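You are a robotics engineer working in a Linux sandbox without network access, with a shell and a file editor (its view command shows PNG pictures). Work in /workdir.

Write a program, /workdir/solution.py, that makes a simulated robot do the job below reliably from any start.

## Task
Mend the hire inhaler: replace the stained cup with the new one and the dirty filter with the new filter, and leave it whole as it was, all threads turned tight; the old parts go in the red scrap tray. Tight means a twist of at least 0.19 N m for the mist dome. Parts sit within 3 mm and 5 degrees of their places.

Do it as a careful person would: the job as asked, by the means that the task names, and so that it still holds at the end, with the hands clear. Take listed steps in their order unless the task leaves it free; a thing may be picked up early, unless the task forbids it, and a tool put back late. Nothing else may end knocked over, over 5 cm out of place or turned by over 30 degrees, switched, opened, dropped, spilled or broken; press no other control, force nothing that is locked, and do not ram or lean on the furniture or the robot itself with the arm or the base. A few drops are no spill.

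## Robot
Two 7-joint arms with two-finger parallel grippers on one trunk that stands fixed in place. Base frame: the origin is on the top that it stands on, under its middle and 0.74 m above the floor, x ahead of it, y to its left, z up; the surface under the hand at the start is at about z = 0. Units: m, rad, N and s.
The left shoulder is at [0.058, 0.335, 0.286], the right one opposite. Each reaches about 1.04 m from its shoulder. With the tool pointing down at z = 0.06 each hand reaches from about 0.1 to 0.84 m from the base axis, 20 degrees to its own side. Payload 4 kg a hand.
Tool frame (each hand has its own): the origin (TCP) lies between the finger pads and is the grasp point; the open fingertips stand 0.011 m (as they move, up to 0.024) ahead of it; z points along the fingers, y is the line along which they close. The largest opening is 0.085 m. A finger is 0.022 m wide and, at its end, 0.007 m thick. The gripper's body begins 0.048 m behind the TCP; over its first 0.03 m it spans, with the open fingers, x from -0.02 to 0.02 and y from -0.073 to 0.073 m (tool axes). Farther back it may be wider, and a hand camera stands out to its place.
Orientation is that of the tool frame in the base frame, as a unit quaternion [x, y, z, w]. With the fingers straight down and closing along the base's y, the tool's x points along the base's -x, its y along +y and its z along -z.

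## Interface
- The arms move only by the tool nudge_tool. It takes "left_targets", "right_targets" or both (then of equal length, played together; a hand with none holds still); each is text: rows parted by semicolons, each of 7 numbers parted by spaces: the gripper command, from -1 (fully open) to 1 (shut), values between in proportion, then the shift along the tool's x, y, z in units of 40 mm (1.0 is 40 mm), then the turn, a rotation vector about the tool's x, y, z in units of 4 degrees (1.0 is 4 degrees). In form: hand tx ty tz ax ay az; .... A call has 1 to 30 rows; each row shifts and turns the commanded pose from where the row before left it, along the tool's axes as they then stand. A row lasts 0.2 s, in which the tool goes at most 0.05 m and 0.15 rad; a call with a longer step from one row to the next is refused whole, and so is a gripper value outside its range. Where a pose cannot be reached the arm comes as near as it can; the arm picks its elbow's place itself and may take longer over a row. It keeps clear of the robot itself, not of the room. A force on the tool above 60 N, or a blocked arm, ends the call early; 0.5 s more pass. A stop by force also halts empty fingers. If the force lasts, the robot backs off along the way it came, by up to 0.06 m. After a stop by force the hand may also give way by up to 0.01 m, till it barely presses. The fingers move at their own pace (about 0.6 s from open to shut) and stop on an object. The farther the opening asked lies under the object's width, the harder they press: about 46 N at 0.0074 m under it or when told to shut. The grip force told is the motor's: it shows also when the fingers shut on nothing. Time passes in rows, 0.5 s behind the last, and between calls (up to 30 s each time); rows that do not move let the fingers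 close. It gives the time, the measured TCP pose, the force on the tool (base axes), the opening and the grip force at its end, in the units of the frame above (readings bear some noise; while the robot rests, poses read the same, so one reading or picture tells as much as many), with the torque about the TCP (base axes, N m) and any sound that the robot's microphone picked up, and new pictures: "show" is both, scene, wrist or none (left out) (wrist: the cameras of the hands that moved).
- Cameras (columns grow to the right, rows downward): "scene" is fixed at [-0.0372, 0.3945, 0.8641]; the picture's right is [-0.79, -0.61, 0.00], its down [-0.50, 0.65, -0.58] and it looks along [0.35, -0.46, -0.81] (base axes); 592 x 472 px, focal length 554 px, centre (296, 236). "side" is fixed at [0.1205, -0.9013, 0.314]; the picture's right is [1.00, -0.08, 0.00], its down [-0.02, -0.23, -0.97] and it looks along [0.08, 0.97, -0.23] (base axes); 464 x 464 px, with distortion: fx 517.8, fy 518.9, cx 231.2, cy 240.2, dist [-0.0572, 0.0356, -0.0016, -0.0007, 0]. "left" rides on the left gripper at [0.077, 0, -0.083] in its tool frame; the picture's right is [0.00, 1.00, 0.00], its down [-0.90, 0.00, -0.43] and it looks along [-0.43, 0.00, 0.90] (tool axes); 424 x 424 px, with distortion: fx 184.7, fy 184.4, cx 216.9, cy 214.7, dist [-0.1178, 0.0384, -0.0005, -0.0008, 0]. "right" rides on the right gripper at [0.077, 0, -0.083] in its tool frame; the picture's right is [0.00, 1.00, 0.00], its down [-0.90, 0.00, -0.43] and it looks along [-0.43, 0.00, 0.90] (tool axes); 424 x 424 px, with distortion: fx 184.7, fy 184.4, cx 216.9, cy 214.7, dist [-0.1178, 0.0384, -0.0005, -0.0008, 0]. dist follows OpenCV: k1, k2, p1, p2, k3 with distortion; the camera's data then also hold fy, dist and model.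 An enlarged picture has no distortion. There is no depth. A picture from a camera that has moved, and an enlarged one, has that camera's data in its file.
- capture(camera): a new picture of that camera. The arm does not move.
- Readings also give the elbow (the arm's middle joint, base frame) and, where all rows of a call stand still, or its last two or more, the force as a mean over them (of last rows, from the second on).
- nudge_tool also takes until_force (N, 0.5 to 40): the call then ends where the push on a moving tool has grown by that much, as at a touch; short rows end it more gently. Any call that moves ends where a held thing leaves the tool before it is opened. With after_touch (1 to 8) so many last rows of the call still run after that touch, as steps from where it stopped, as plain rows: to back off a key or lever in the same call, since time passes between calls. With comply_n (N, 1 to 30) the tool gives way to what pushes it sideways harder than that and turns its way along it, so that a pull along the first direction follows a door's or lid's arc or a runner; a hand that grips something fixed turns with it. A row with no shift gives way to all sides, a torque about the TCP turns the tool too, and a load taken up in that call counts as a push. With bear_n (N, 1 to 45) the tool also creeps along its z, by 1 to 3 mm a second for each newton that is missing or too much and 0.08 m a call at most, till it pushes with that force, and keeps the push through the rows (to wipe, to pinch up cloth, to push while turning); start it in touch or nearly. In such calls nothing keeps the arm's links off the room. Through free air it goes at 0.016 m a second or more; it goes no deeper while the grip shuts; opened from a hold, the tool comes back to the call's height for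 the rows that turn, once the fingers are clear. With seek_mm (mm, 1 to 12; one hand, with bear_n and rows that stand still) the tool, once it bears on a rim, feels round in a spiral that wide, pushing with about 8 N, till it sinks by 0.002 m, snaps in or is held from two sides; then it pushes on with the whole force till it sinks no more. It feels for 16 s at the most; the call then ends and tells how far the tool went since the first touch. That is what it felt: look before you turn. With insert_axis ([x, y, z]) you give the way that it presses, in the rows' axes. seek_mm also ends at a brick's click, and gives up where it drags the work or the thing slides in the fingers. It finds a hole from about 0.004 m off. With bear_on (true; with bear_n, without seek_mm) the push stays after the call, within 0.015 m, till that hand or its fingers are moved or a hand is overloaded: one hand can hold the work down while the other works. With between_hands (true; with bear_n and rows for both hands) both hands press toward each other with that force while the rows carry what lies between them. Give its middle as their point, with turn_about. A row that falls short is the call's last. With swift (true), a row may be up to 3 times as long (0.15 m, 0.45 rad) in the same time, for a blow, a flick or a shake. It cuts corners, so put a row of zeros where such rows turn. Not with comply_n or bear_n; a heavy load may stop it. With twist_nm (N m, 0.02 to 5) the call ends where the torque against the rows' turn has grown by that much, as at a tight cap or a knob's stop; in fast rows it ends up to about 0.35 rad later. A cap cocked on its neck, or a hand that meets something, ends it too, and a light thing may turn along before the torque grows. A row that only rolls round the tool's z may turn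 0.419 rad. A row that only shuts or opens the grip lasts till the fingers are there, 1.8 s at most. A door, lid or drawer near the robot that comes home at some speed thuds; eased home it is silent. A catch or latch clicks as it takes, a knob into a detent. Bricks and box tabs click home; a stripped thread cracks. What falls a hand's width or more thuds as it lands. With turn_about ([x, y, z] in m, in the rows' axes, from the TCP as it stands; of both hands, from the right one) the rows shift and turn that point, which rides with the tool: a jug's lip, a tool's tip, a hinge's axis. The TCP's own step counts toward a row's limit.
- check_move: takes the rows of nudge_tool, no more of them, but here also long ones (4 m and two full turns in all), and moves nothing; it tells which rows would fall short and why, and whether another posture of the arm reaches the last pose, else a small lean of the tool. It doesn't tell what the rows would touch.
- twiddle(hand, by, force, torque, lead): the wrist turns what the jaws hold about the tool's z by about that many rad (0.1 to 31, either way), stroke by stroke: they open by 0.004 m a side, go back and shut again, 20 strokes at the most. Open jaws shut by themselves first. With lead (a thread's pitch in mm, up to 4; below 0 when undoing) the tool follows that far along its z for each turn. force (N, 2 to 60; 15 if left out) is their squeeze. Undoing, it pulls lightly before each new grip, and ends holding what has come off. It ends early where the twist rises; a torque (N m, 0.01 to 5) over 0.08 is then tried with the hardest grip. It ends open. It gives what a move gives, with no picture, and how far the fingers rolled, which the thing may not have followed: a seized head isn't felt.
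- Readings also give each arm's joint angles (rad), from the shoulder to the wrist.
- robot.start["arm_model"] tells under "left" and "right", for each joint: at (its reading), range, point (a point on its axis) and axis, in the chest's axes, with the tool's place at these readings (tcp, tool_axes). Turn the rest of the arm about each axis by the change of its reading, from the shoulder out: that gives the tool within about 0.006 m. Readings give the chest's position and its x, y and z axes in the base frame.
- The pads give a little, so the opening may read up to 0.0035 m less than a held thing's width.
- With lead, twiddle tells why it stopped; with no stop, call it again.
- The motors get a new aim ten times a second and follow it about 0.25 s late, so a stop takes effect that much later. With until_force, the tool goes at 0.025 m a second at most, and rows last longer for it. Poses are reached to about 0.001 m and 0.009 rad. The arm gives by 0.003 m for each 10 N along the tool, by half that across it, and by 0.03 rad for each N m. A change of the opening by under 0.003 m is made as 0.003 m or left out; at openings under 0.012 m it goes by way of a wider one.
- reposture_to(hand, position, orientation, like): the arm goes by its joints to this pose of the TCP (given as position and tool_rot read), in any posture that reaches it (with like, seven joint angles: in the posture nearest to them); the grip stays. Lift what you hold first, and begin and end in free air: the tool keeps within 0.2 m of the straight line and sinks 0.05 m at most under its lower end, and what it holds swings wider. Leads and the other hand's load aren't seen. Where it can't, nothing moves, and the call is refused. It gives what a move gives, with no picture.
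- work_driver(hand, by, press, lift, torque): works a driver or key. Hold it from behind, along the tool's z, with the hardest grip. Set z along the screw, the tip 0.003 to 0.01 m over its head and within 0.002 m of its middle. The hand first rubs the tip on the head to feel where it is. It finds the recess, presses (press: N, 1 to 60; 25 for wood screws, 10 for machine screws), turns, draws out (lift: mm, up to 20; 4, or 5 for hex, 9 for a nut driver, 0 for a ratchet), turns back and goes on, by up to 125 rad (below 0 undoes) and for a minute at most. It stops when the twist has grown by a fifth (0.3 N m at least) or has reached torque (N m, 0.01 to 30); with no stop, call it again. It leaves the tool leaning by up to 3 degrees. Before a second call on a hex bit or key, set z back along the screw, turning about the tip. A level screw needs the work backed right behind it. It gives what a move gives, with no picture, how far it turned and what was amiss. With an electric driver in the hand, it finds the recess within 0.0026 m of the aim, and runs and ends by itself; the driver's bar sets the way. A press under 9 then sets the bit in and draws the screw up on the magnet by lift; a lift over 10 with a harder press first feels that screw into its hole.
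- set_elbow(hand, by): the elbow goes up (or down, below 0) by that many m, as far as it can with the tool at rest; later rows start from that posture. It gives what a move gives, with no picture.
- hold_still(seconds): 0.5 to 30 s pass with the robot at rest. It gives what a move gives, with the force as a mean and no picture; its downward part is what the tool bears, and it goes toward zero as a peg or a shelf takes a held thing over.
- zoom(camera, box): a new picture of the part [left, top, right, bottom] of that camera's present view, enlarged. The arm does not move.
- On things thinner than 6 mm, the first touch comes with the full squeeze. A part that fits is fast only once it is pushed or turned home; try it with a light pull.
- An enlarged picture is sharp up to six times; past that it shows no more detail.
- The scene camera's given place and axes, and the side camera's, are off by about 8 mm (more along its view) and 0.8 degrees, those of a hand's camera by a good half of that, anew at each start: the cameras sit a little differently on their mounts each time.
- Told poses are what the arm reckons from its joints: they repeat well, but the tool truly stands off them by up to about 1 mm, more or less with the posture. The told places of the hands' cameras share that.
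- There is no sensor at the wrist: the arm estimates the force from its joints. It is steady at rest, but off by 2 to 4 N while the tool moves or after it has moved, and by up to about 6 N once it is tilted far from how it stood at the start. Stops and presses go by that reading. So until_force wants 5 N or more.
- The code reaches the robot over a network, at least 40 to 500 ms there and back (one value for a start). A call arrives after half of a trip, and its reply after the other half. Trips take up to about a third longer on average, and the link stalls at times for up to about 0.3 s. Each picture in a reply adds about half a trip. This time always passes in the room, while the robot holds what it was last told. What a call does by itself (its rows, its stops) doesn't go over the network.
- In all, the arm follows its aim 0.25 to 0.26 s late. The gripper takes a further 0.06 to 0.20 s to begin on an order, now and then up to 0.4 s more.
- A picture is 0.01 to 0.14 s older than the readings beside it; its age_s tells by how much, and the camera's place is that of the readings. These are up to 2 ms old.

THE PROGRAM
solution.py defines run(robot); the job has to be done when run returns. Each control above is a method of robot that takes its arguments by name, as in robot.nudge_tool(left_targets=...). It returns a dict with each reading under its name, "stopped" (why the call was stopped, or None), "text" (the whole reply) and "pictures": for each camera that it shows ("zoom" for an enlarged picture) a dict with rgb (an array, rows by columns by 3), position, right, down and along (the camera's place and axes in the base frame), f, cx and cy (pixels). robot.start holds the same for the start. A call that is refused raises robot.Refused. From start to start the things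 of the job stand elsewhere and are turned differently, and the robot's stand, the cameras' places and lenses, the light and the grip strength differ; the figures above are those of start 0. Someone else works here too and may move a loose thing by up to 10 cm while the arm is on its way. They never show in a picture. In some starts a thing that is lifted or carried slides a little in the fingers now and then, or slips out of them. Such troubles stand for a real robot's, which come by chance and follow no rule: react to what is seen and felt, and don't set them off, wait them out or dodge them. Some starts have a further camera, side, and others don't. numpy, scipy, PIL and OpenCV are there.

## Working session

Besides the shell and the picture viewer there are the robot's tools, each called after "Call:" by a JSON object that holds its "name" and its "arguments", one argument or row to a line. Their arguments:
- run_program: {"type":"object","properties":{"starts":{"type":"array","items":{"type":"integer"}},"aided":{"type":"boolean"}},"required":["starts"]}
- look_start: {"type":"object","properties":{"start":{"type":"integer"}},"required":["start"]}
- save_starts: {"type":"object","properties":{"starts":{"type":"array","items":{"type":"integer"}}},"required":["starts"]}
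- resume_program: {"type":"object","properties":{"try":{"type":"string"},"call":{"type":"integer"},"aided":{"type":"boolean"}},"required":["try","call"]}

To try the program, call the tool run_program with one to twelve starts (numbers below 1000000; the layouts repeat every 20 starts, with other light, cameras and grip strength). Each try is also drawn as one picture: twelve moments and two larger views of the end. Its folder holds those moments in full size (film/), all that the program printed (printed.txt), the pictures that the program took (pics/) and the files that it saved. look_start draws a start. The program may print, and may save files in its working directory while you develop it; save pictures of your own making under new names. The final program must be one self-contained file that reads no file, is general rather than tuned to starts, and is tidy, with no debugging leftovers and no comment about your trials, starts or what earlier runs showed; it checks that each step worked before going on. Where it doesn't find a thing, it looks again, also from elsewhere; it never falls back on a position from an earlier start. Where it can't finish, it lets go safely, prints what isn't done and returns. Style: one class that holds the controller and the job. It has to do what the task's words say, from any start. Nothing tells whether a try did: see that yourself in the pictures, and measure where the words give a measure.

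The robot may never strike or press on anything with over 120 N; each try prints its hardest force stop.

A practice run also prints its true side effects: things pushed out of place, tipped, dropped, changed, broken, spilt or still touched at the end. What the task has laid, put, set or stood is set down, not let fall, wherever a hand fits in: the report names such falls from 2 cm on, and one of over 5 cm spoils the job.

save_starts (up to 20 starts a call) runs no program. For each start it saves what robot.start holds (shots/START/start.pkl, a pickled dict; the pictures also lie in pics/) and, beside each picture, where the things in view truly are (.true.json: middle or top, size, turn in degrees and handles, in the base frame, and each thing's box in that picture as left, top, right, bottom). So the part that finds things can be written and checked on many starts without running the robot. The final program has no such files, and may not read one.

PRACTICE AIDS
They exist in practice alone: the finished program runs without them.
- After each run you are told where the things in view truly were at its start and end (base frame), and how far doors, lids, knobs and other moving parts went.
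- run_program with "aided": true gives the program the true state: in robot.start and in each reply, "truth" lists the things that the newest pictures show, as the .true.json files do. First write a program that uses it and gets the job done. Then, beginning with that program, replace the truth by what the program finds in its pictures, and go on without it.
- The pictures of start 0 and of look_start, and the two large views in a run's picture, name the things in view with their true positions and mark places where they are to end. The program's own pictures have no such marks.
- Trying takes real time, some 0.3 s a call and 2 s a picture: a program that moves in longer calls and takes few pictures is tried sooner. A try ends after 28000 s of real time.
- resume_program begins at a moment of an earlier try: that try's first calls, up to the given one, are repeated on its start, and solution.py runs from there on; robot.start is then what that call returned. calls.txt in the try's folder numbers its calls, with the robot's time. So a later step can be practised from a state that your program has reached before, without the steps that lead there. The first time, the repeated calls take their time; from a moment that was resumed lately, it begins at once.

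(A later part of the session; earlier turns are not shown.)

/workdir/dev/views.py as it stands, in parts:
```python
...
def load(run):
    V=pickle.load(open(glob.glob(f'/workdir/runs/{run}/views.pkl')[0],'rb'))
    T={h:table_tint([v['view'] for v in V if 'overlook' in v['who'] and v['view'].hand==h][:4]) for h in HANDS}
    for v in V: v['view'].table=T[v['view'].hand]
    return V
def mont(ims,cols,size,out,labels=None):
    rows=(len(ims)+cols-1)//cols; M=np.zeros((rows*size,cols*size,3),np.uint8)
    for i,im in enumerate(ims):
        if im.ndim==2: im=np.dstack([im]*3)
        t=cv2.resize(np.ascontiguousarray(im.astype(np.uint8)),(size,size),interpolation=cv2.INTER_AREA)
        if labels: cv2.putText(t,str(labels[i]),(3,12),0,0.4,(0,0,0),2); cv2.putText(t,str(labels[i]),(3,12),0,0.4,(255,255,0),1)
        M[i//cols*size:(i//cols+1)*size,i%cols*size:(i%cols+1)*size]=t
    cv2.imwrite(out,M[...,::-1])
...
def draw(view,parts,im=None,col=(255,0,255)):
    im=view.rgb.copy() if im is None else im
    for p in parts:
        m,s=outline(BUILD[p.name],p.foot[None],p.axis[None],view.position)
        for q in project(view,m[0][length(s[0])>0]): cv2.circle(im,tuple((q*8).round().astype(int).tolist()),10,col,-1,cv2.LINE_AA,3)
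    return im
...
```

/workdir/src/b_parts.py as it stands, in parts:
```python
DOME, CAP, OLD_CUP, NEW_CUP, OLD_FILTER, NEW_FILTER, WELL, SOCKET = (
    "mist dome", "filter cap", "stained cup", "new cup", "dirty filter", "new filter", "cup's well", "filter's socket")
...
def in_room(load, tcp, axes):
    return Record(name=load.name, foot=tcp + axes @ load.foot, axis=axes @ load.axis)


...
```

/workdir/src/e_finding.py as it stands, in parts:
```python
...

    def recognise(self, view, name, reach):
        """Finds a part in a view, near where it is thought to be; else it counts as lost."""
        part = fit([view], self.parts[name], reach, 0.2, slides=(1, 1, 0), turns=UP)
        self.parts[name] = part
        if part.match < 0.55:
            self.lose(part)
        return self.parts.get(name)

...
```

```bash
cd /workdir; grep -E '^   (FIT|LOCATE|SHARE|CAL)|^##' runs/023_start83/log.txt | sed 's/, /,/g; s/recognise/r/' | cut -c1-150; grep -E '^   (CAL|FIT.*(load|seat))' runs/023_start80/log.txt | sed 's/, /,/g'| cut -c1-150
cd dev; cat > t.py <<'EOF'
from views import *
ims=[]
for r in('023_start80','023_start83'):
    for v in load(r):
        if v['who'].endswith('measure_load') and v['view'].load.name==NEW_FILTER:
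            w=v['view']; ims.append(draw(w,[in_room(w.load,w.tcp,w.tool)]))
mont(ims,5,330,'/tmp/a.png')
EOF
python3 t.py
```

```text
   LOCATE [ 0.2029  0.0257 -0.    ] -93 0.5
   LOCATE [ 0.2136 -0.2725 -0.    ] -109 0.46
   LOCATE [ 0.3489  0.0718 -0.    ] -92 0.39
   CAL [-6.1,-2.1,0.5,6.1,1.7,0.3] [ 0.2057 -0.0295  0.2074  0.0754] [0.2  0.29 0.41]
   CAL [-0.1,3.4,-3.9,1.0,1.4,3.4] [ 0.2058 -0.0295  0.2078  0.0755] [0.22 0.25 0.42]
   LOCATE [ 0.2021  0.0281 -0.    ] -90 0.61
   LOCATE [ 0.2099 -0.2672 -0.    ] -106 0.51
   LOCATE [ 0.3474  0.0733 -0.    ] -92 0.4
   FIT examine/r mist dome m=1.89 moved [0.3,-0.2,0.0] tilt 0 err ([-0.6,-0.3,0.0],0)
   FIT grasp/r mist dome m=1.42 moved [-0.1,0.4,0.0] tilt 0 err ([-0.7,0.1,-0.0],0)
   FIT examine/r stained cup m=2.03 moved [-0.1,-0.0,0.0] tilt 0 err ([0.6,-0.1,-0.0],0)
   FIT grasp/r stained cup m=1.49 moved [-0.2,-0.3,0.0] tilt 0 err ([0.4,-0.4,0.0],0)
   LOCATE [ 0.2138 -0.2734  0.    ] 71 0.55
   FIT examine/r stained cup m=1.84 moved [0.8,-0.2,0.0] tilt 0 err ([0.6,0.3,0.0],0)
   FIT examine/r filter cap m=1.88 moved [0.1,-0.2,-0.0] tilt 0 err ([0.8,0.3,0.3],0)
   FIT grasp/r filter cap m=1.45 moved [0.8,0.1,-0.2] tilt 0 err ([1.6,0.5,0.1],0)
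   FIT examine/r new cup m=1.82 moved [-4.1,2.6,-0.0] tilt 0 err ([-0.1,-0.4,0.0],0)
   FIT grasp/r new cup m=0.21 moved [5.7,-3.1,-0.0] tilt 0 err ([15.9,46.4,0.3],0)
## Trouble: the new cup is not where it was.
   LOCATE [ 0.2019  0.0301 -0.    ] -90 0.76
   LOCATE [ 0.208  -0.2684 -0.    ] -109 0.51
   LOCATE [ 0.3473  0.0737 -0.    ] -92 0.46
   FIT install/find new cup m=1.75 moved [ 0.3147 -0.0573  0.0011] tilt 0 err ([-1.0,-0.3,-0.8],0)
   SHARE 0.35
   FIT examine/r new cup m=1.78 moved [-0.1,0.4,0.0] tilt 0 err ([-0.8,0.2,0.0],0)
   FIT grasp/r new cup m=1.59 moved [-0.3,-0.2,0.0] tilt 0 err ([-1.1,-0.0,0.0],0)
   FIT insert/measure_seat cup's well m=1.73 moved [0.1,-0.0,-0.0] tilt 0 err [0.4,0.6,-0.0]
   FIT insert/measure_load new cup m=1.24 moved [0.0,-0.0,1.2] tilt 0 err ([0.2,0.5,1.1],0)
   FIT insert/measure_load new cup m=1.29 moved [-0.0,0.0,-0.8] tilt 0 err ([0.2,-0.0,0.6],0)
   FIT examine/r new cup m=1.78 moved [1.0,-0.1,0.0] tilt 0 err ([0.5,0.2,0.0],0)
   FIT examine/r mist dome m=1.83 moved [0.1,-0.1,-0.0] tilt 0 err ([0.5,-0.1,-0.0],0)
   FIT grasp/r mist dome m=1.45 moved [-0.3,-0.0,-0.0] tilt 0 err ([0.2,-0.1,0.0],0)
   FIT insert/measure_seat cup's well m=1.49 moved [0.0,-0.2,0.0] tilt 0 err [0.4,0.4,-0.0]
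   FIT insert/measure_load mist dome m=0.84 moved [0.0,0.0,0.9] tilt 0 err ([0.2,-0.3,0.7],0)
   FIT insert/measure_load mist dome m=0.88 moved [0.0,0.0,-0.8] tilt 0 err ([-0.1,-0.0,0.4],0)
## The mist dome took a twist of 0.64 N m.
   FIT examine/r mist dome m=1.82 moved [-0.3,-0.1,0.0] tilt 0 err ([0.3,0.6,-0.0],0)
   FIT examine/r dirty filter m=1.45 moved [0.1,0.1,-0.0] tilt 0 err ([0.6,0.5,-0.1],0)
   FIT grasp/r dirty filter m=1.13 moved [0.2,-0.1,-0.0] tilt 0 err ([0.8,0.4,-0.1],0)
   LOCATE [ 0.2136 -0.2745 -0.    ] -108 0.54
   FIT examine/r dirty filter m=1.42 moved [-0.7,0.1,0.1] tilt 0 err ([-0.8,-0.1,0.1],0)
   FIT examine/r new filter m=1.22 moved [2.2,-1.9,-0.6] tilt 0 err ([0.6,0.8,-0.2],0)
   FIT grasp/r new filter m=0.97 moved [-0.5,-0.3,0.1] tilt 0 err ([0.1,0.5,-0.0],0)
   FIT insert/measure_seat filter's socket m=1.03 moved [0.1,-0.4,-0.0] tilt 0 err [-0.1,0.7,0.0]
   FIT insert/measure_load new filter m=0.37 moved [0.2,0.0,0.7] tilt 0 err ([-0.5,0.1,-1.2],0)
## Trouble: the new filter sits askew in the fingers.
   FIT examine/r new filter m=1.48 moved [0.1,0.2,0.0] tilt 0 err ([-0.2,0.0,-0.0],0)
   FIT grasp/r new filter m=0.94 moved [-0.3,-0.1,0.0] tilt 0 err ([-0.5,-0.1,0.0],0)
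   FIT insert/measure_seat filter's socket m=0.97 moved [0.1,0.1,-0.0] tilt 0 err [0.0,0.8,-0.0]
   FIT insert/measure_load new filter m=0.27 moved [-0.0,-0.0,-0.0] tilt 0 err ([-0.5,-0.2,-1.5],0)
## Trouble: the new filter sits askew in the fingers.
   FIT examine/r new filter m=1.57 moved [-0.0,0.2,0.0] tilt 0 err ([0.0,0.7,0.0],0)
   FIT grasp/r new filter m=0.94 moved [-0.3,0.0,-0.0] tilt 0 err ([-0.3,0.7,0.0],0)
   FIT insert/measure_seat filter's socket m=0.97 moved [-0.1,0.1,0.0] tilt 0 err [-0.1,1.0,0.0]
   FIT insert/measure_load new filter m=0.34 moved [-0.0,0.0,-2.6] tilt 0 err ([-0.3,-0.4,-2.5],0)
## Trouble: the new filter sits askew in the fingers.
   FIT examine/r new filter m=1.51 moved [0.4,-0.1,0.0] tilt 0 err ([-0.3,0.4,-0.0],0)
   FIT grasp/r new filter m=0.91 moved [-0.5,0.0,0.0] tilt 0 err ([-0.8,0.4,0.0],0)
   FIT insert/measure_seat filter's socket m=0.97 moved [-0.3,-0.2,0.0] tilt 0 err [-0.4,0.8,-0.0]
   FIT insert/measure_load new filter m=0.48 moved [0.0,-0.0,-4.0] tilt 0 err ([0.5,0.0,-3.3],0)
   FIT insert/measure_load new filter m=0.57 moved [0.0,-0.0,5.0] tilt 0 err ([0.6,0.2,0.9],0)
   FIT examine/r new filter m=1.47 moved [-0.1,0.1,0.0] tilt 0 err ([0.3,0.4,-0.0],0)
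   FIT examine/r filter cap m=1.90 moved [-0.5,0.1,-0.0] tilt 0 err ([0.1,0.3,0.5],0)
   FIT grasp/r filter cap m=1.52 moved [0.6,0.0,-0.0] tilt 0 err ([0.7,0.3,0.5],0)
   FIT insert/measure_seat filter's socket m=0.98 moved [0.3,-0.1,-0.0] tilt 0 err [-0.1,0.7,0.0]
   FIT insert/measure_load filter cap m=1.19 moved [-0.0,0.0,-4.2] tilt 0 err ([-0.1,0.4,0.9],0)
   FIT insert/measure_load filter cap m=1.07 moved [-0.0,-0.0,-0.3] tilt 0 err ([-0.3,-0.3,0.7],0)
   FIT examine/r filter cap m=1.88 moved [-0.0,0.1,0.0] tilt 0 err ([-0.2,0.8,0.5],0)
   LOCATE [ 0.2103 -0.27   -0.    ] -113 0.53
   FIT examine/r dirty filter m=1.77 moved [-0.0,-0.7,0.0] tilt 0 err ([0.5,0.0,-0.0],0)
   LOCATE [ 0.2137 -0.2735  0.    ] 71 0.55
   FIT examine/r stained cup m=1.85 moved [-0.1,-0.1,0.0] tilt 0 err ([0.6,0.1,0.0],0)
## The inhaler is mended.
## REAL 703 CPU 69
   CAL [-1.2,-2.0,-4.9,-2.9,4.4,-8.3] [ 0.3308 -0.0413  0.3124  0.062 ] [0.19 0.39 0.74]
   CAL [0.4,1.1,0.4,-3.4,-1.9,3.4] [ 0.3305 -0.0414  0.3122  0.062 ] [0.16 0.22 0.5 ]
   FIT insert/measure_seat cup's well m=1.64 moved [0.2,0.9,-0.0] tilt 0 err [-0.0,1.2,-0.0]
   FIT insert/measure_load new cup m=0.72 moved [0.0,0.0,0.4] tilt 0 err ([-0.5,-0.4,0.5],0)
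   FIT insert/measure_load new cup m=1.56 moved [-0.0,-0.0,-0.5] tilt 0 err ([0.1,0.6,0.5],0)
   FIT insert/measure_seat cup's well m=1.43 moved [0.1,-0.6,-0.0] tilt 0 err [0.0,0.6,0.0]
   FIT insert/measure_load mist dome m=0.79 moved [-0.0,-0.0,0.0] tilt 0 err ([0.7,0.4,0.8],0)
   FIT insert/measure_load mist dome m=0.85 moved [0.0,0.0,0.1] tilt 0 err ([-0.5,0.2,0.6],1)
   FIT insert/measure_seat filter's socket m=0.92 moved [-0.1,-0.7,0.0] tilt 0 err [0.2,0.5,-0.0]
   FIT insert/measure_load new filter m=0.30 moved [-0.0,-0.0,-1.6] tilt 0 err ([0.0,-0.1,-1.7],0)
   FIT insert/measure_seat filter's socket m=0.94 moved [-0.1,-0.0,-0.0] tilt 0 err [0.0,0.5,0.0]
   FIT insert/measure_load new filter m=0.34 moved [0.0,0.0,-2.2] tilt 0 err ([0.1,0.3,-2.0],0)
   FIT insert/measure_seat filter's socket m=0.94 moved [0.1,0.4,0.0] tilt 0 err [0.1,0.8,0.0]
   FIT insert/measure_load new filter m=0.42 moved [-0.0,0.0,-1.2] tilt 0 err ([-0.5,0.4,-1.3],0)
   FIT insert/measure_load new filter m=0.53 moved [0.0,-0.0,2.8] tilt 0 err ([-0.2,-0.2,1.9],0)
   FIT insert/measure_seat filter's socket m=0.97 moved [0.2,-0.7,0.0] tilt 0 err [0.3,0.1,-0.0]
   FIT insert/measure_load filter cap m=0.98 moved [0.0,0.0,1.7] tilt 0 err ([-0.7,0.4,1.6],0)
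   FIT insert/measure_load filter cap m=1.12 moved [0.0,0.0,-1.6] tilt 0 err ([0.2,0.4,0.6],0)
```

View /tmp/a.png

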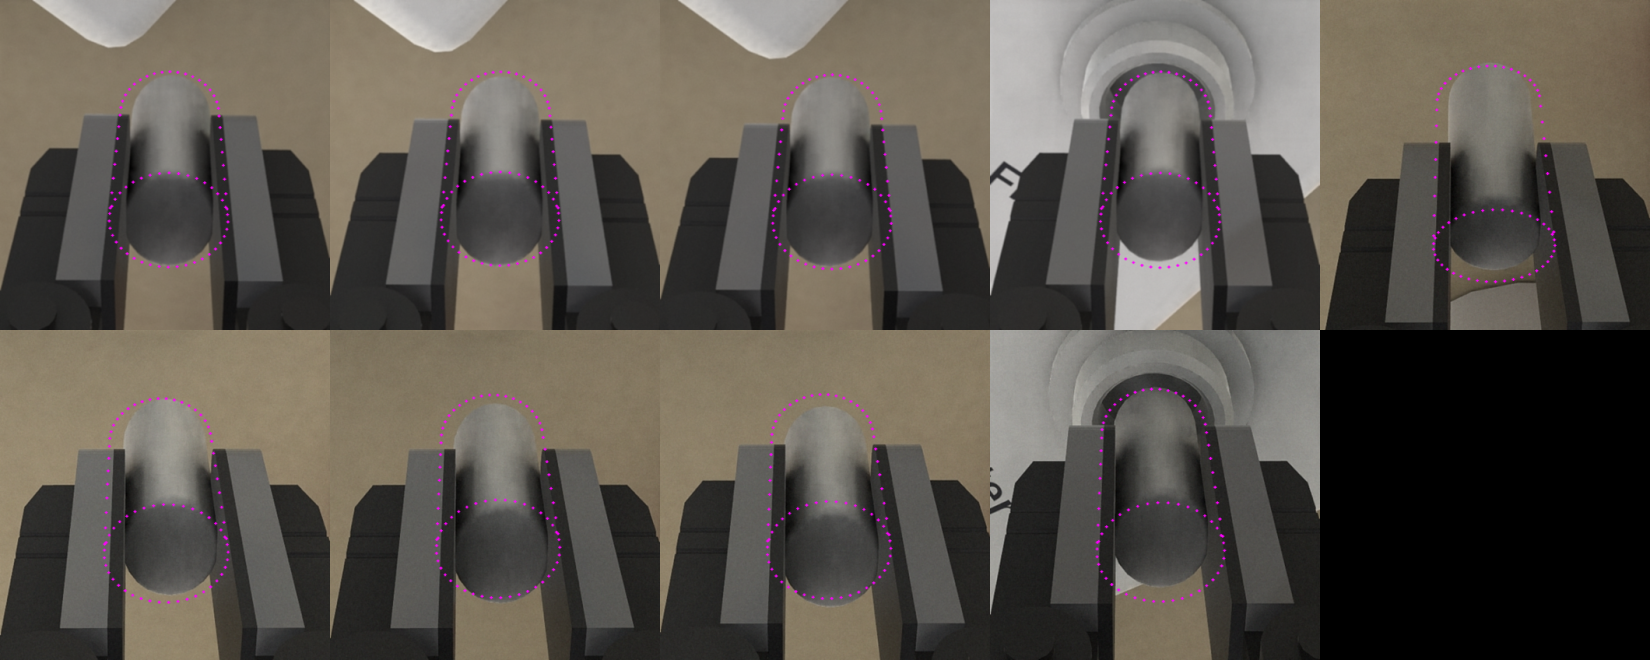

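```bash
cd /workdir && wc -l src/*.py dev/*.py && cat src/a_geometry.py src/b_parts.py
```

```text
   191 src/a_geometry.py
   116 src/b_parts.py
    99 src/b_vision.py
    95 src/b_wide.py
   260 src/c_motion.py
    76 src/d_looking.py
   185 src/e_finding.py
   436 src/f_job.py
    59 dev/base.py
     5 dev/ed.py
    18 dev/exp.py
    19 dev/exp2.py
    84 dev/exp_job.py
    49 dev/exp_lib.py
    37 dev/log.py
    57 dev/mock.py
    13 dev/mont.py
    25 dev/plan_test.py
    26 dev/real.py
    21 dev/rect.py
     7 dev/t.py
    18 dev/t_cal.py
    16 dev/t_find.py
    21 dev/t_fit.py
    11 dev/t_loc.py
    22 dev/t_map.py
    27 dev/t_opt.py
    29 dev/t_rad.py
    14 dev/t_sight.py
    17 dev/truth.py
    44 dev/views.py
  2097 total
import re
from types import SimpleNamespace as Record

import cv2
import numpy as np
from scipy import ndimage
from scipy.optimize import least_squares
from scipy.spatial.transform import Rotation

HANDS = ("left", "right")
OTHER = {"left": "right", "right": "left"}
SIDE = {"left": 1.0, "right": -1.0}
UP = np.array([0.0, 0.0, 1.0])

# The robot's build.
SHOULDER = {hand: np.array([0.06, 0.33 * SIDE[hand], 0.286]) for hand in HANDS}
UPPER_ARM, FOREARM, WRIST_TO_TCP = 0.421, 0.314, 0.3095
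WIDEST = 0.085
CAMERA_AT = np.array([0.077, 0.0, -0.083])
GIVE = 0.0003

# Changes of stance by which a route may leave its start or come to its end: plain lifts, then a spread of others.
DETOURS = np.vstack([np.outer([0, 0.02, 0.04, 0.06, 0.09, 0.12, 0.16, 0.2, 0.25], [0, 0, 0, 0, 1]),
                     np.random.default_rng(0).uniform([-0.15, -0.4, -0.6, -0.25, 0], [0.15, 0.4, 0.6, 0.25, 0.25], (70, 5))
                     * np.linspace([0.3, 0.3, 0, 0, 1], 1, 70)])

# The inhaler's build. Its own x axis runs from the dome to the filter cap.
BODY_HALF = np.array([0.105, 0.065, 0.025])
BODY_TOP = 0.05
HOLD_AT = np.array([0.018, 0.005, BODY_TOP])
THREAD_LEAD, THREAD_ANGLE, TIGHT = 0.003 / (2 * np.pi), 3 * np.pi, 0.19
DOME_GRIP = np.array([0.0, 0.0, 0.041])
TRAY_HALF = np.array([0.075, 0.055, 0.014])
TRAY_FLOOR = 0.004
LEAFLET_HALF, LEAFLET_DEPTH = np.array([0.21, 0.15]), 0.193
LEAFLET_LEAN = np.radians(28.0)
CLUTTER_TOP = 0.265


def wrap(angle):
    return (angle + np.pi) % (2 * np.pi) - np.pi


def length(vectors):
    return np.linalg.norm(vectors, axis=-1)


def unit(vectors):
    return vectors / np.maximum(length(vectors), 1e-9)[..., None]


def dot(a, b):
    return np.sum(a * b, axis=-1)


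def pairs(first, second):
    return [values.ravel() for values in np.meshgrid(first, second)]


def heading(yaw):
    return np.stack([np.cos(yaw), np.sin(yaw), np.zeros_like(yaw)], -1)


def to_local(frame, points):
    return (points - frame.at) @ Rotation.from_euler("z", frame.yaw).as_matrix()


def to_base(frame, points):
    return frame.at + points @ Rotation.from_euler("z", frame.yaw).as_matrix().T


def tool_axes(yaw, lean):
    """Tool axes (as columns) with the camera on the side `yaw` and the wrist leaning to that side."""
    yaw, lean = np.broadcast_arrays(np.asarray(yaw, float), np.asarray(lean, float))
    sin, cos = np.sin(lean)[..., None], np.cos(lean)[..., None]
    x, z = cos * heading(yaw) - sin * UP, -sin * heading(yaw) - cos * UP
    return np.stack([x, np.cross(z, x), z], -1)


def yaw_and_lean(axes):
    yaw = np.arctan2(axes[0, 1], -axes[1, 1])
    return yaw, np.arctan2(-axes[:, 2] @ heading(yaw), -axes[2, 2])


def bearing_of(hand, point):
    return np.arctan2(point[..., 1] - SHOULDER[hand][1], point[..., 0] - SHOULDER[hand][0])


def rest_pose(hand):
    bearing = np.float64(0.55 * SIDE[hand])
    return SHOULDER[hand] * [1, 1, 0] + 0.42 * heading(bearing) + 0.34 * UP, tool_axes(bearing, 0.0)


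def stance_of(hand, tcp, axes):
    """A pose as the wrist's distance and bearing from the shoulder, the hand's roll and lean, and the TCP's height."""
    wrist, (yaw, lean) = tcp - WRIST_TO_TCP * axes[:, 2], yaw_and_lean(axes)
    bearing = bearing_of(hand, wrist)
    return np.array([length((wrist - SHOULDER[hand])[:2]), bearing, wrap(yaw - bearing), lean, tcp[2]])


def pose_of(hand, stances):
    out, bearing, roll, lean, height = np.moveaxis(stances, -1, 0)
    axes = tool_axes(bearing + roll, lean)
    tcps = SHOULDER[hand] + out[..., None] * heading(bearing) + WRIST_TO_TCP * axes[..., 2]
    tcps[..., 2] = height
    return tcps, axes


def tip_reach(opening):
    """How far the fingertips stand ahead of the TCP."""
    return np.interp(opening, [0.0, 0.017, 0.035, 0.055, 0.07, WIDEST], [0.024, 0.0243, 0.0232, 0.0202, 0.0164, 0.011])


def hand_balls(opening):
    """The hand as balls in the tool frame: rows of x, y, z and radius."""
    half, tip = opening / 2, tip_reach(opening)
    balls = [(0, 0, z, 0.042) for z in (-0.125, -0.15, -0.175, -0.2, -0.225)]
    balls += [(0, 0, z, 0.056) for z in (-0.27, -0.31)]
    balls += [(0.081, 0, -0.1, 0.022), (0.052, 0, -0.118, 0.014), (-0.042, 0, -0.095, 0.021), (-0.042, 0, -0.11, 0.021)]
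    balls += [(0.06, y, -0.152, 0.021) for y in (-0.03, 0, 0.03)]
    balls += [(0, 0, -0.066, 0.018)]
    for side in (-1, 1):
        balls += [(0, side * 0.026, -0.08, 0.02), (0, side * (0.008 + half / 2), (tip - 0.115) / 2, 0.006)]
        balls += [(x, side * (half + 0.0035), tip - 0.0035, 0.0035) for x in (-0.008, 0, 0.008)]
        balls += [(x, side * (half + 0.007), tip - back, 0.007) for x in (-0.005, 0.005) for back in (0.012, 0.022, 0.032)]
        low, high = np.array([half + 0.024, tip - 0.051]), np.array([0.054 + 0.25 * half, -0.062 - 0.6 * half])
        for y, z in ((half + 0.01, tip - 0.045), low, (low + high) / 2, high):
            balls += [(x, side * y, z, 0.01) for x in (-0.009, 0.009)]
    return np.array(balls)


def elbow_up(hand, tcp, axes):
    """The arm's posture with the elbow on top, for one pose or many, and how much room its joints have left."""
    wrist = tcp - WRIST_TO_TCP * axes[..., 2]
    span = wrist - SHOULDER[hand]
    reach = np.clip(length(span), 0.12, UPPER_ARM + FOREARM - 1e-4)
    bearing = np.arctan2(span[..., 1], span[..., 0])
    shoulder = np.arctan2(length(span[..., :2]), span[..., 2]) - np.arccos(
        (UPPER_ARM ** 2 + reach ** 2 - FOREARM ** 2) / (2 * UPPER_ARM * reach))
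    bend = np.arccos((reach ** 2 - UPPER_ARM ** 2 - FOREARM ** 2) / (2 * UPPER_ARM * FOREARM))
    out, across = heading(bearing), heading(bearing + np.pi / 2)
    elbow = SHOULDER[hand] + UPPER_ARM * (np.sin(shoulder)[..., None] * out + np.cos(shoulder)[..., None] * UP)
    forearm = unit(wrist - elbow)
    hinge = unit(np.cross(forearm, axes[..., 2]))
    twist = np.arctan2(dot(np.cross(across, hinge), forearm), dot(across, hinge))
    flex = np.arccos(np.clip(dot(forearm, axes[..., 2]), -1, 1))
    roll = np.arctan2(-dot(hinge, axes[..., 0]), -dot(hinge, axes[..., 1]))
    side = SIDE[hand]
    joints = np.stack([-side * bearing, shoulder, 0 * bend, bend, side * twist, flex, side * roll], -1)
    room = np.min([(length(span) - 0.25) * 5, (0.728 - length(span)) * 5, 1.98 - flex, (2.85 - abs(roll)) / 2,
                   (1.9 - abs(twist)) / 2, 2.4 - abs(bearing)], axis=0)
    return Record(joints=joints, room=room, elbow=elbow, wrist=wrist, bearing=bearing)


def box_gap(points, half):
    beyond = np.abs(points) - half
    return length(np.maximum(beyond, 0)) + np.minimum(beyond.max(-1), 0)


def cylinder_gap(points, foot, axis, radius, low, high):
    along = (points - foot) @ axis
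    out = length(points - foot - along[..., None] * axis)
    return box_gap(np.stack([out, along - (low + high) / 2], -1), np.array([radius, (high - low) / 2]))


def rod_gap(points, start, end, radius):
    share = np.clip((points - start) @ (end - start) / dot(end - start, end - start), 0, 1)
    return length(points - start - share[..., None] * (end - start)) - radius


def trunk_gap(points):
    """Distance to the fixed parts of the robot: the post with its plate, and the feet of the arms."""
    gaps = [cylinder_gap(points, np.zeros(3), UP, 0.048, 0, 0.09),
            box_gap(points - [-0.022, 0, 0.099], np.array([0.098, 0.028, 0.01])),
            rod_gap(points, np.array([0, 0, 0.1]), np.array([-0.24, 0, 1.0]), 0.025)]
    return np.min(gaps + [cylinder_gap(points, SHOULDER[hand], UP, 0.052, -0.3, 0.0) for hand in HANDS], axis=0)


def leaflet_gap(points):
    """Distance to the leaflet on its stand, in a frame at the middle of its lower edge."""
    side, back, up = np.moveaxis(points, -1, 0)
    before = up * np.sin(LEAFLET_LEAN) - back * np.cos(LEAFLET_LEAN)
    profile = np.max([before, up - CLUTTER_TOP, back - LEAFLET_DEPTH], axis=0)
    beside = abs(side) - LEAFLET_HALF[0]
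    return np.where(beside > 0, np.hypot(beside, np.maximum(profile, 0)), np.maximum(profile, beside))


def arm_gap(points, hand, tcp, axes, elbow):
    wrist = tcp - WRIST_TO_TCP * axes[:, 2]
    return np.min([rod_gap(points, SHOULDER[hand], elbow, 0.075), rod_gap(points, elbow, wrist, 0.07),
                   rod_gap(points, wrist, tcp - 0.07 * axes[:, 2], 0.1)], axis=0)


DOME, CAP, OLD_CUP, NEW_CUP, OLD_FILTER, NEW_FILTER, WELL, SOCKET = (
    "mist dome", "filter cap", "stained cup", "new cup", "dirty filter", "new filter", "cup's well", "filter's socket")

# The round things, measured from the foot along the axis. Solids: radius, lowest and highest level.
# Rings: radius, level, whether seen from the side, and from which end they are seen. Tips: the level of the
# fingertips in a grip. Shut: the opening asked for it. Sits: the foot's height in its seat. Mouth: where it enters.
CUP = dict(radius=0.018, height=0.038, solids=[(0.0177, 0, 0.038)],
           rings=[(0.0178, 0.038, 1, 1), (0.0162, 0.038, 0, 1), (0.0174, 0.0025, 1, -1)],
           tips=0.0245, shut=0.031, seat=WELL, sits=0.052, proud=0.003, mouth=0.074)
FILTER = dict(radius=0.0085, height=0.028, solids=[(0.0085, 0, 0.028)], rings=[(0.0085, 0.028, 1, 1), (0.0085, 0, 1, -1)],
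              tips=0.0145, shut=0.009, seat=SOCKET, sits=0.052, proud=0.003, mouth=0.064)
BUILD = {
    DOME: Record(radius=0.0285, height=0.084, solids=[(0.028, 0, 0.044), (0.0129, 0.044, 0.084)],
                 rings=[(0.0144, 0.084, 1, 1), (0.0108, 0.0845, 0, 1), (0.0128, 0.045, 1, 0), (0.028, 0.016, 1, 0), (0.0285, 0.001, 1, -1)],
                 tips=0.020, shut=0.0, seat=WELL, sits=0.062, proud=0.008, mouth=0.09, colour="blue"),
    CAP: Record(radius=0.017, height=0.031, solids=[(0.017, 0, 0.031)],
                rings=[(0.0168, 0.031, 1, 1), (0.0168, 0.001, 1, -1), (0.014, 0, 0, -1)],
                tips=0.005, shut=0.0, seat=SOCKET, sits=0.055, proud=0.004, mouth=0.08, colour="blue"),
    OLD_CUP: Record(**CUP, colour="brown"), NEW_CUP: Record(**CUP, colour="green"),
    OLD_FILTER: Record(**FILTER, colour="dark"), NEW_FILTER: Record(**FILTER, colour="white"),
    WELL: Record(at=np.array([-0.045, 0.005, 0]), radius=0.03, height=0.074, solids=[(0.0298, 0.05, 0.062), (0.0245, 0.062, 0.074)],
                 rings=[(0.0298, 0.0625, 1, 1), (0.024, 0.075, 1, 1), (0.0187, 0.072, 0, 1)]),
    SOCKET: Record(at=np.array([0.06, 0.005, 0]), radius=0.019, height=0.064, solids=[(0.0188, 0.05, 0.055), (0.0135, 0.055, 0.064)],
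                   rings=[(0.019, 0.055, 1, 1), (0.0135, 0.062, 1, 1), (0.012, 0.064, 1, 1), (0.0101, 0.064, 0, 1)]),
}
YAWS = np.radians(np.arange(-180.0, 180.0, 10.0))


def rim(axis, count):
    """Unit vectors all round an axis."""
    first = unit(np.cross(axis, [1.0, 0, 0] if abs(axis[0]) < 0.8 else [0, 1.0, 0]))
    angles = np.linspace(0, 2 * np.pi, count, endpoint=False)[:, None]
    return np.cos(angles) * first + np.sin(angles) * np.cross(axis, first)


def middle(part):
    return part.foot + BUILD[part.name].solids[0][2] / 2 * part.axis


def top_of(part):
    return part.foot + BUILD[part.name].height * part.axis


def standing(name, foot):
    return Record(name=name, foot=foot, axis=UP)


def upright(part):
    return part.axis[2] > np.cos(0.2)


def roomy(name):
    """The opening with which the jaws pass round a part."""
    return 2 * BUILD[name].radius + 0.013


def in_tool(part, tcp, axes):
    """A part's pose in the tool frame, once the jaws have centred it."""
    return Record(name=part.name, foot=(part.foot - tcp) @ axes * [1, 0, 1], axis=unit(part.axis @ axes * [1, 0, 1]))


def in_room(load, tcp, axes):
    return Record(name=load.name, foot=tcp + axes @ load.foot, axis=axes @ load.axis)


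def load_balls(load):
    """Points on a held part, as balls without a radius."""
    points = [load.foot + height * load.axis + radius * rim(load.axis, 12)
              for radius, *heights in BUILD[load.name].solids for height in heights]
    return np.pad(np.vstack(points + [load.foot]), ((0, 0), (0, 1)))


def resting_on(name, points, axes):
    """A part with its centre over a point and its lowest edge level with that, in one pose or many."""
    build = BUILD[name]
    hang = np.max([radius * length(axes[..., :2]) - level * axes[..., 2] for radius, *levels in build.solids for level in levels], axis=0)
    return Record(name=name, foot=points - build.height / 2 * axes * [1, 1, 0] + hang[..., None] * UP, axis=axes)


def grips(part, most_lean, deep=False):
    """Tool poses that hold a part across its axis: by its upper end, as its seat needs, or else deep."""
    build, leans = BUILD[part.name], np.radians(np.arange(-most_lean, most_lean + 1, 5.0))
    on_end = abs(part.axis[2]) > np.cos(0.2)
    yaws, leans = pairs(YAWS if on_end else np.arctan2(part.axis[1], part.axis[0]) + np.array([0, np.pi]), leans)
    lowest = part.foot + build.tips * part.axis
    if part.axis[2] < 0.5 or (deep and part.name != DOME):
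        lowest = middle(part) - min(0.011, build.radius - 0.002) * UP
    axes = tool_axes(yaws, leans)
    pads = lowest + (0.009 * abs(np.sin(leans)) + 0.007 * np.cos(leans))[:, None] * UP
    return pads - (tip_reach(2 * build.radius) - 0.007) * axes[:, :, 2], axes, leans


def placings(load, point, erect=True):
    """Tool poses that rest a held part on a point: as near upright as the wrist allows, or else as it comes."""
    leans = wrap(np.arctan2(-load.axis[0], -load.axis[2]) + np.pi / 2 * np.array([0, 1, -1, 2]))
    lean = leans[abs(leans) < 1.1][0] if erect else leans[abs(leans).argmin()]
    axes = tool_axes(YAWS, lean)
    hang = (load_balls(load)[:, :3] @ axes[0, 2]).min()
    return point - (axes @ middle(load)) * [1, 1, 0] - hang * UP, axes


def paced(tcps, axes, most=None):
    """Spaces the poses of a route anew, one for each row, with an easy start and end."""
    turns = Rotation.from_matrix(axes)
    steps = turns[:-1].inv() * turns[1:]
    clock = np.append(0, np.cumsum(np.maximum(length(np.diff(tcps, axis=0)) / 0.03, steps.magnitude() / 0.13) + 1e-6))
    ease = min(1.0, clock[-1] / 2)
    clock = clock + np.minimum(clock, ease) + np.maximum(clock - clock[-1] + ease, 0)
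    count = min(int(clock[-1]) + 1, most or np.inf)
    places = np.interp(np.linspace(0, clock[-1], count + 1)[1:], clock, np.arange(len(clock)))
    before = np.minimum(places.astype(int), len(clock) - 2)
    shares = (places - before)[:, None]
    return (tcps[before] + shares * (tcps[before + 1] - tcps[before]),
            (turns[before] * Rotation.from_rotvec(shares * steps[before].as_rotvec())).as_matrix())
```

```bash
cd /workdir && cat src/b_vision.py src/b_wide.py
```

```text
def project(view, points):
    """Picture coordinates of points, with the middle of the first pixel at (0, 0)."""
    local = (points - view.position) @ view.axes
    x, y = np.moveaxis(local[..., :2] / np.maximum(local[..., 2:], 0.01), -1, 0)
    k1, k2, p1, p2, k3 = view.dist
    square = np.minimum(x * x + y * y, 4.0)
    scale = 1 + square * (k1 + square * (k2 + square * k3))
    bent = [x * scale + 2 * p1 * x * y + p2 * (square + 2 * x * x), y * scale + p1 * (square + 2 * y * y) + 2 * p2 * x * y]
    return view.centre + view.focal * np.stack(bent, -1) - 0.5


def remount(view, error):
    """Puts a view's camera off its told place by a shift and a turn, both in its own axes."""
    position, axes = view.told
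    view.position, view.axes = position + axes @ error[:3], axes @ Rotation.from_rotvec(error[3:]).as_matrix()
    return view


def edge_field(rgb):
    """Each pixel's edge as a vector at twice the angle of its normal, and near unit length where the edge is clear."""
    image = cv2.GaussianBlur(np.log(rgb.astype(np.float32) + 20), (0, 0), 1.2)
    grey = image.mean(-1, keepdims=True)
    down, right = np.gradient(np.dstack([grey, 1.5 * (image - grey)]), axis=(0, 1))
    field = ((right + 1j * down) ** 2).sum(-1)
    field *= (abs(field) / 0.02 ** 2) ** 0.15 / (abs(field) + 0.004 ** 2)
    return np.dstack([field.real, field.imag]).astype(np.float32)


def sample(image, pixels):
    """An image's values at picture coordinates, and 0 outside it."""
    grid = pixels.reshape(-1, pixels.shape[-2], 2).astype(np.float32)
    return cv2.remap(image, grid, None, cv2.INTER_LINEAR).reshape(pixels.shape[:-1] + image.shape[2:])


def outline(build, feet, axes, eye):
    """Short strokes along the edges of a round thing in many poses: their middles, and their spans (0 if hidden)."""
    along = dot(eye - feet, axes)[:, None]
    toward = eye - feet - along * axes
    away, toward = length(toward)[:, None], unit(toward)[:, None]
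    feet, axes, across = feet[:, None], axes[:, None], np.cross(axes[:, None], toward)
    angles = np.linspace(-np.pi, np.pi, 40, endpoint=False)[:, None]
    middles, spans = [], []
    for radius, level, side, end in build.rings:
        seen = (side * (away * np.cos(angles.T) - radius) > 0) | (end * (along - level) > 0)
        middles.append(feet + level * axes + radius * (np.cos(angles) * toward + np.sin(angles) * across))
        spans.append(seen[..., None] * 2 * np.pi * radius / len(angles) * (np.cos(angles) * across - np.sin(angles) * toward))
    for radius, low, high in build.solids:
        cos = np.minimum(radius / away, 1)[..., None]
        for side in (-1, 1):
            middles.append(feet + np.linspace(low, high, 17)[1::2, None] * axes + radius * (cos * toward + side * np.sqrt(1 - cos ** 2) * across))
            spans.append(np.repeat((cos < 1) * (high - low) / 8 * axes, 8, axis=1))
    return np.concatenate(middles, 1), np.concatenate(spans, 1)


def edge_match(view, field, build, feet, axes):
    """For each pose of a round thing, the share of its outline that runs along edges of the picture."""
    middles, spans = outline(build, feet, axes, view.position)
    pixels = project(view, middles)
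    right, down = np.moveaxis(project(view, middles + 0.01 * spans) - pixels, -1, 0)
    sizes = np.hypot(right, down) + 1e-9
    normals = np.stack([down ** 2 - right ** 2, -2 * right * down], -1) / sizes[..., None]
    return dot(sample(field, pixels), normals).sum(1) / sizes.sum(1)


def fit(views, guess, reach, swing=0.0, slides=(1, 1, 1), turns=(1, 1, 1)):
    """The pose near one guess or many that suits the views best, found by sliding along and turning about the given axes."""
    build, chance = BUILD[guess.name], np.random.default_rng(0)
    fields = [edge_field(view.rgb) for view in views]
    axes = np.atleast_2d(guess.axis)
    centres = guess.foot + build.height / 2 * axes
    count, turning = max(2400, len(axes)), swing > 0
    for blur in np.geomspace(0.0016, 0.0001, 9):
        centres, axes = (np.repeat(values, count // len(values), axis=0) for values in (centres, axes))
        centres = centres + chance.uniform(-reach, reach, centres.shape) * slides
        axes = Rotation.from_rotvec(chance.uniform(-swing, swing, axes.shape) * turns).apply(axes)
        feet, matches = centres - build.height / 2 * axes, np.zeros(len(axes))
        for view, field in zip(views, fields):
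            field = cv2.GaussianBlur(field, (0, 0), blur * view.focal[0] / length(centres[0] - view.position))
            for some in np.array_split(np.arange(len(axes)), len(axes) // 600 + 1):
                matches[some] += edge_match(view, field, build, feet[some], axes[some]) / len(views)
        count = max(count // 4, 600)
        best = np.argsort(-matches)[:count // 20]
        centres, axes = centres[best], axes[best]
        reach, swing = 1.5 * blur, turning * 3 * blur / build.height
    return Record(name=guess.name, foot=feet[best[0]], axis=axes[0], match=matches[best[0]])


def mount_error(sightings, tops):
    """The camera's error that makes sightings (view, index, pixel) of some tops agree, their places, and the misses left."""
    def misses(unknown):
        places = np.column_stack([unknown[6:].reshape(-1, 2), tops[:, 2]])
        return np.array([(project(remount(view, unknown[:6]), places[index]) - pixel) * length(places[index] - view.position) / view.focal
                         for view, index, pixel in sightings])

    best = least_squares(lambda unknown: np.append(misses(unknown) / 0.0004, unknown[:6] / np.repeat([0.005, 0.008], 3)),
                         np.append(np.zeros(6), tops[:, :2]), loss="soft_l1", x_scale=0.001).x
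    return best[:6], best[6:].reshape(-1, 2), length(misses(best))


# Colours: how far the logarithms of red to green, blue to green and brightness lie from the table's, and their spreads.
COLOURS = {"table": [(0, 0, -0.1), (0.04, 0.04, 1.0)], "white": [(-0.075, 0.145, 0.2), (0.06, 0.07, 0.6)],
           "dark": [(-0.06, 0.12, -0.75), (0.09, 0.09, 0.45)], "blue": [(-0.48, 0.42, -0.2), (0.27, 0.2, 1.5)],
           "red": [(0.72, 0.1, -0.1), (0.35, 0.18, 1.5)], "green": [(-0.6, -0.22, -0.7), (0.4, 0.28, 1.5)],
           "brown": [(0.15, -0.28, -0.8), (0.16, 0.2, 1.5)]}


def lattice(*values):
    return np.stack(np.meshgrid(*values, indexing="ij"), -1)


CELL = 0.01
ROOM = lattice(np.arange(-0.14, 0.81, CELL), np.arange(-0.65, 0.66, CELL), np.arange(0.005, 0.28, CELL))


def in_cells(volume, points):
    """The values, between the room's cells, at some points."""
    return ndimage.map_coordinates(volume, np.moveaxis(points - ROOM[0, 0, 0], -1, 0) / CELL, order=1, mode="nearest")


def tints(rgb):
    red, green, blue = logs = np.log(cv2.GaussianBlur(rgb.astype(np.float32), (0, 0), 0.8) + 4).transpose(2, 0, 1)
    return np.dstack([red - green, blue - green, logs.max(0) - np.percentile(logs.max(0), 68)])


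def table_tint(views):
    """The colour that prevails on the table before the robot."""
    spots = lattice(np.arange(0.0, 0.45, 0.01), np.arange(-0.45, 0.45, 0.01), [0.0]).reshape(-1, 3)
    seen = np.vstack([sample(tints(view.rgb), project(view, spots)) for view in views])
    seen = seen[seen.any(1) & (seen[:, 2] > -0.6)] * [1, 1, 0]
    return np.median(seen[length(seen - np.median(seen, axis=0)) < 0.06], axis=0)


def likeness(view, colour):
    centre, spread = COLOURS[colour]
    return np.exp(-length((tints(view.rgb) - view.table - centre) / spread) ** 4).astype(np.float32)


def votes(views, colour, points):
    """For each point, the share of the views that show a colour there, of those in which no finger hides it."""
    ayes, voters = 0.0, 0.06 * len(views)
    for view in views:
        free = ndimage.minimum_filter(tints(view.rgb)[..., 2], 9) > -1.1
        free[:max(int(project(view, view.tcp + view.tool @ [0.015, 0, 0.026])[1]), 0)] = True
        seen = sample(np.dstack([likeness(view, colour) * free, free]), project(view, points))
        ayes, voters = ayes + seen[..., 0], voters + seen[..., 1]
    return ayes / voters


def border(half_x, half_y, level):
    """Points along the sides of a level rectangle."""
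    steps = np.linspace(-0.9, 0.9, 5)
    square = np.vstack([lattice(steps, [-1, 1], [1]).reshape(-1, 3), lattice([-1, 1], steps, [1]).reshape(-1, 3)])
    return square * [half_x, half_y, level]


def leaflet_border(beyond):
    flat = border(LEAFLET_HALF[0] + beyond, LEAFLET_HALF[1] + beyond, 0) + [0, LEAFLET_HALF[1], 0]
    return Rotation.from_euler("x", np.pi / 2 - LEAFLET_LEAN).apply(flat) + [0, 0.005, 0]


# Patterns of the large things: points where a colour is wanted, or with a weight below 0, is not.
INHALER_PATTERN = [("white", border(0.098, 0.058, 0.045), 0.7), ("white", border(0.113, 0.073, 0.045), -0.7),
                   ("blue", BUILD[WELL].at + 0.025 * rim(UP, 12) + 0.06 * UP, 0.6), ("blue", BUILD[SOCKET].at + [[0, 0, 0.075]], 0.2)]
TRAY_PATTERN = [("red", border(0.069, 0.049, 0.024), 1.0), ("red", border(0.081, 0.061, 0.028), -1.0)]
LEAFLET_PATTERN = [("white", leaflet_border(-0.01), 0.7), ("white", leaflet_border(-0.07), 0.3), ("white", leaflet_border(0.012), -0.7)]


def locate(views, pattern):
    """The place and yaw at which a large thing's pattern suits the views best."""
    volumes = {colour: votes(views, colour, ROOM) ** 2 for colour in {entry[0] for entry in pattern}}
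    poses = lattice(np.arange(0.0, 0.75, 0.02), np.arange(-0.56, 0.57, 0.02), YAWS).reshape(-1, 3)
    chance = np.random.default_rng(0)
    for reach in np.geomspace(0.02, 0.001, 9):
        at, ahead, aside = (values[:, None] for values in (poses * [1, 1, 0], heading(poses[:, 2]), heading(poses[:, 2] + np.pi / 2)))
        matches = sum(weight * in_cells(volumes[colour], at + points[:, :1] * ahead + points[:, 1:2] * aside + points * UP).mean(1)
                      for colour, points, weight in pattern)
        best = poses[np.argsort(-matches)[:100]]
        poses = np.repeat(best, 40, axis=0) + chance.uniform(-reach, reach, (4000, 3)) * [1, 1, 7]
    return Record(at=best[0] * [1, 1, 0], yaw=best[0, 2], match=matches.max())


def shown(views, colour, points):
    """For each point, how well the view that suits best shows a colour there."""
    return np.max([sample(ndimage.minimum_filter(likeness(view, colour), 3), project(view, points)) for view in views], axis=0)


def colour_share(views, part):
    """How much of a part, as it would show in some views, has its colour."""
    build = BUILD[part.name]
    radius, high = (build.radius, 0.014) if part.name == DOME else (0.8 * build.radius, build.height)
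    points = part.foot + np.linspace(0.002, high, 5)[:, None, None] * part.axis + radius * rim(part.axis, 16)
    return np.mean([sample(likeness(view, build.colour), project(view, points)) for view in views])
```

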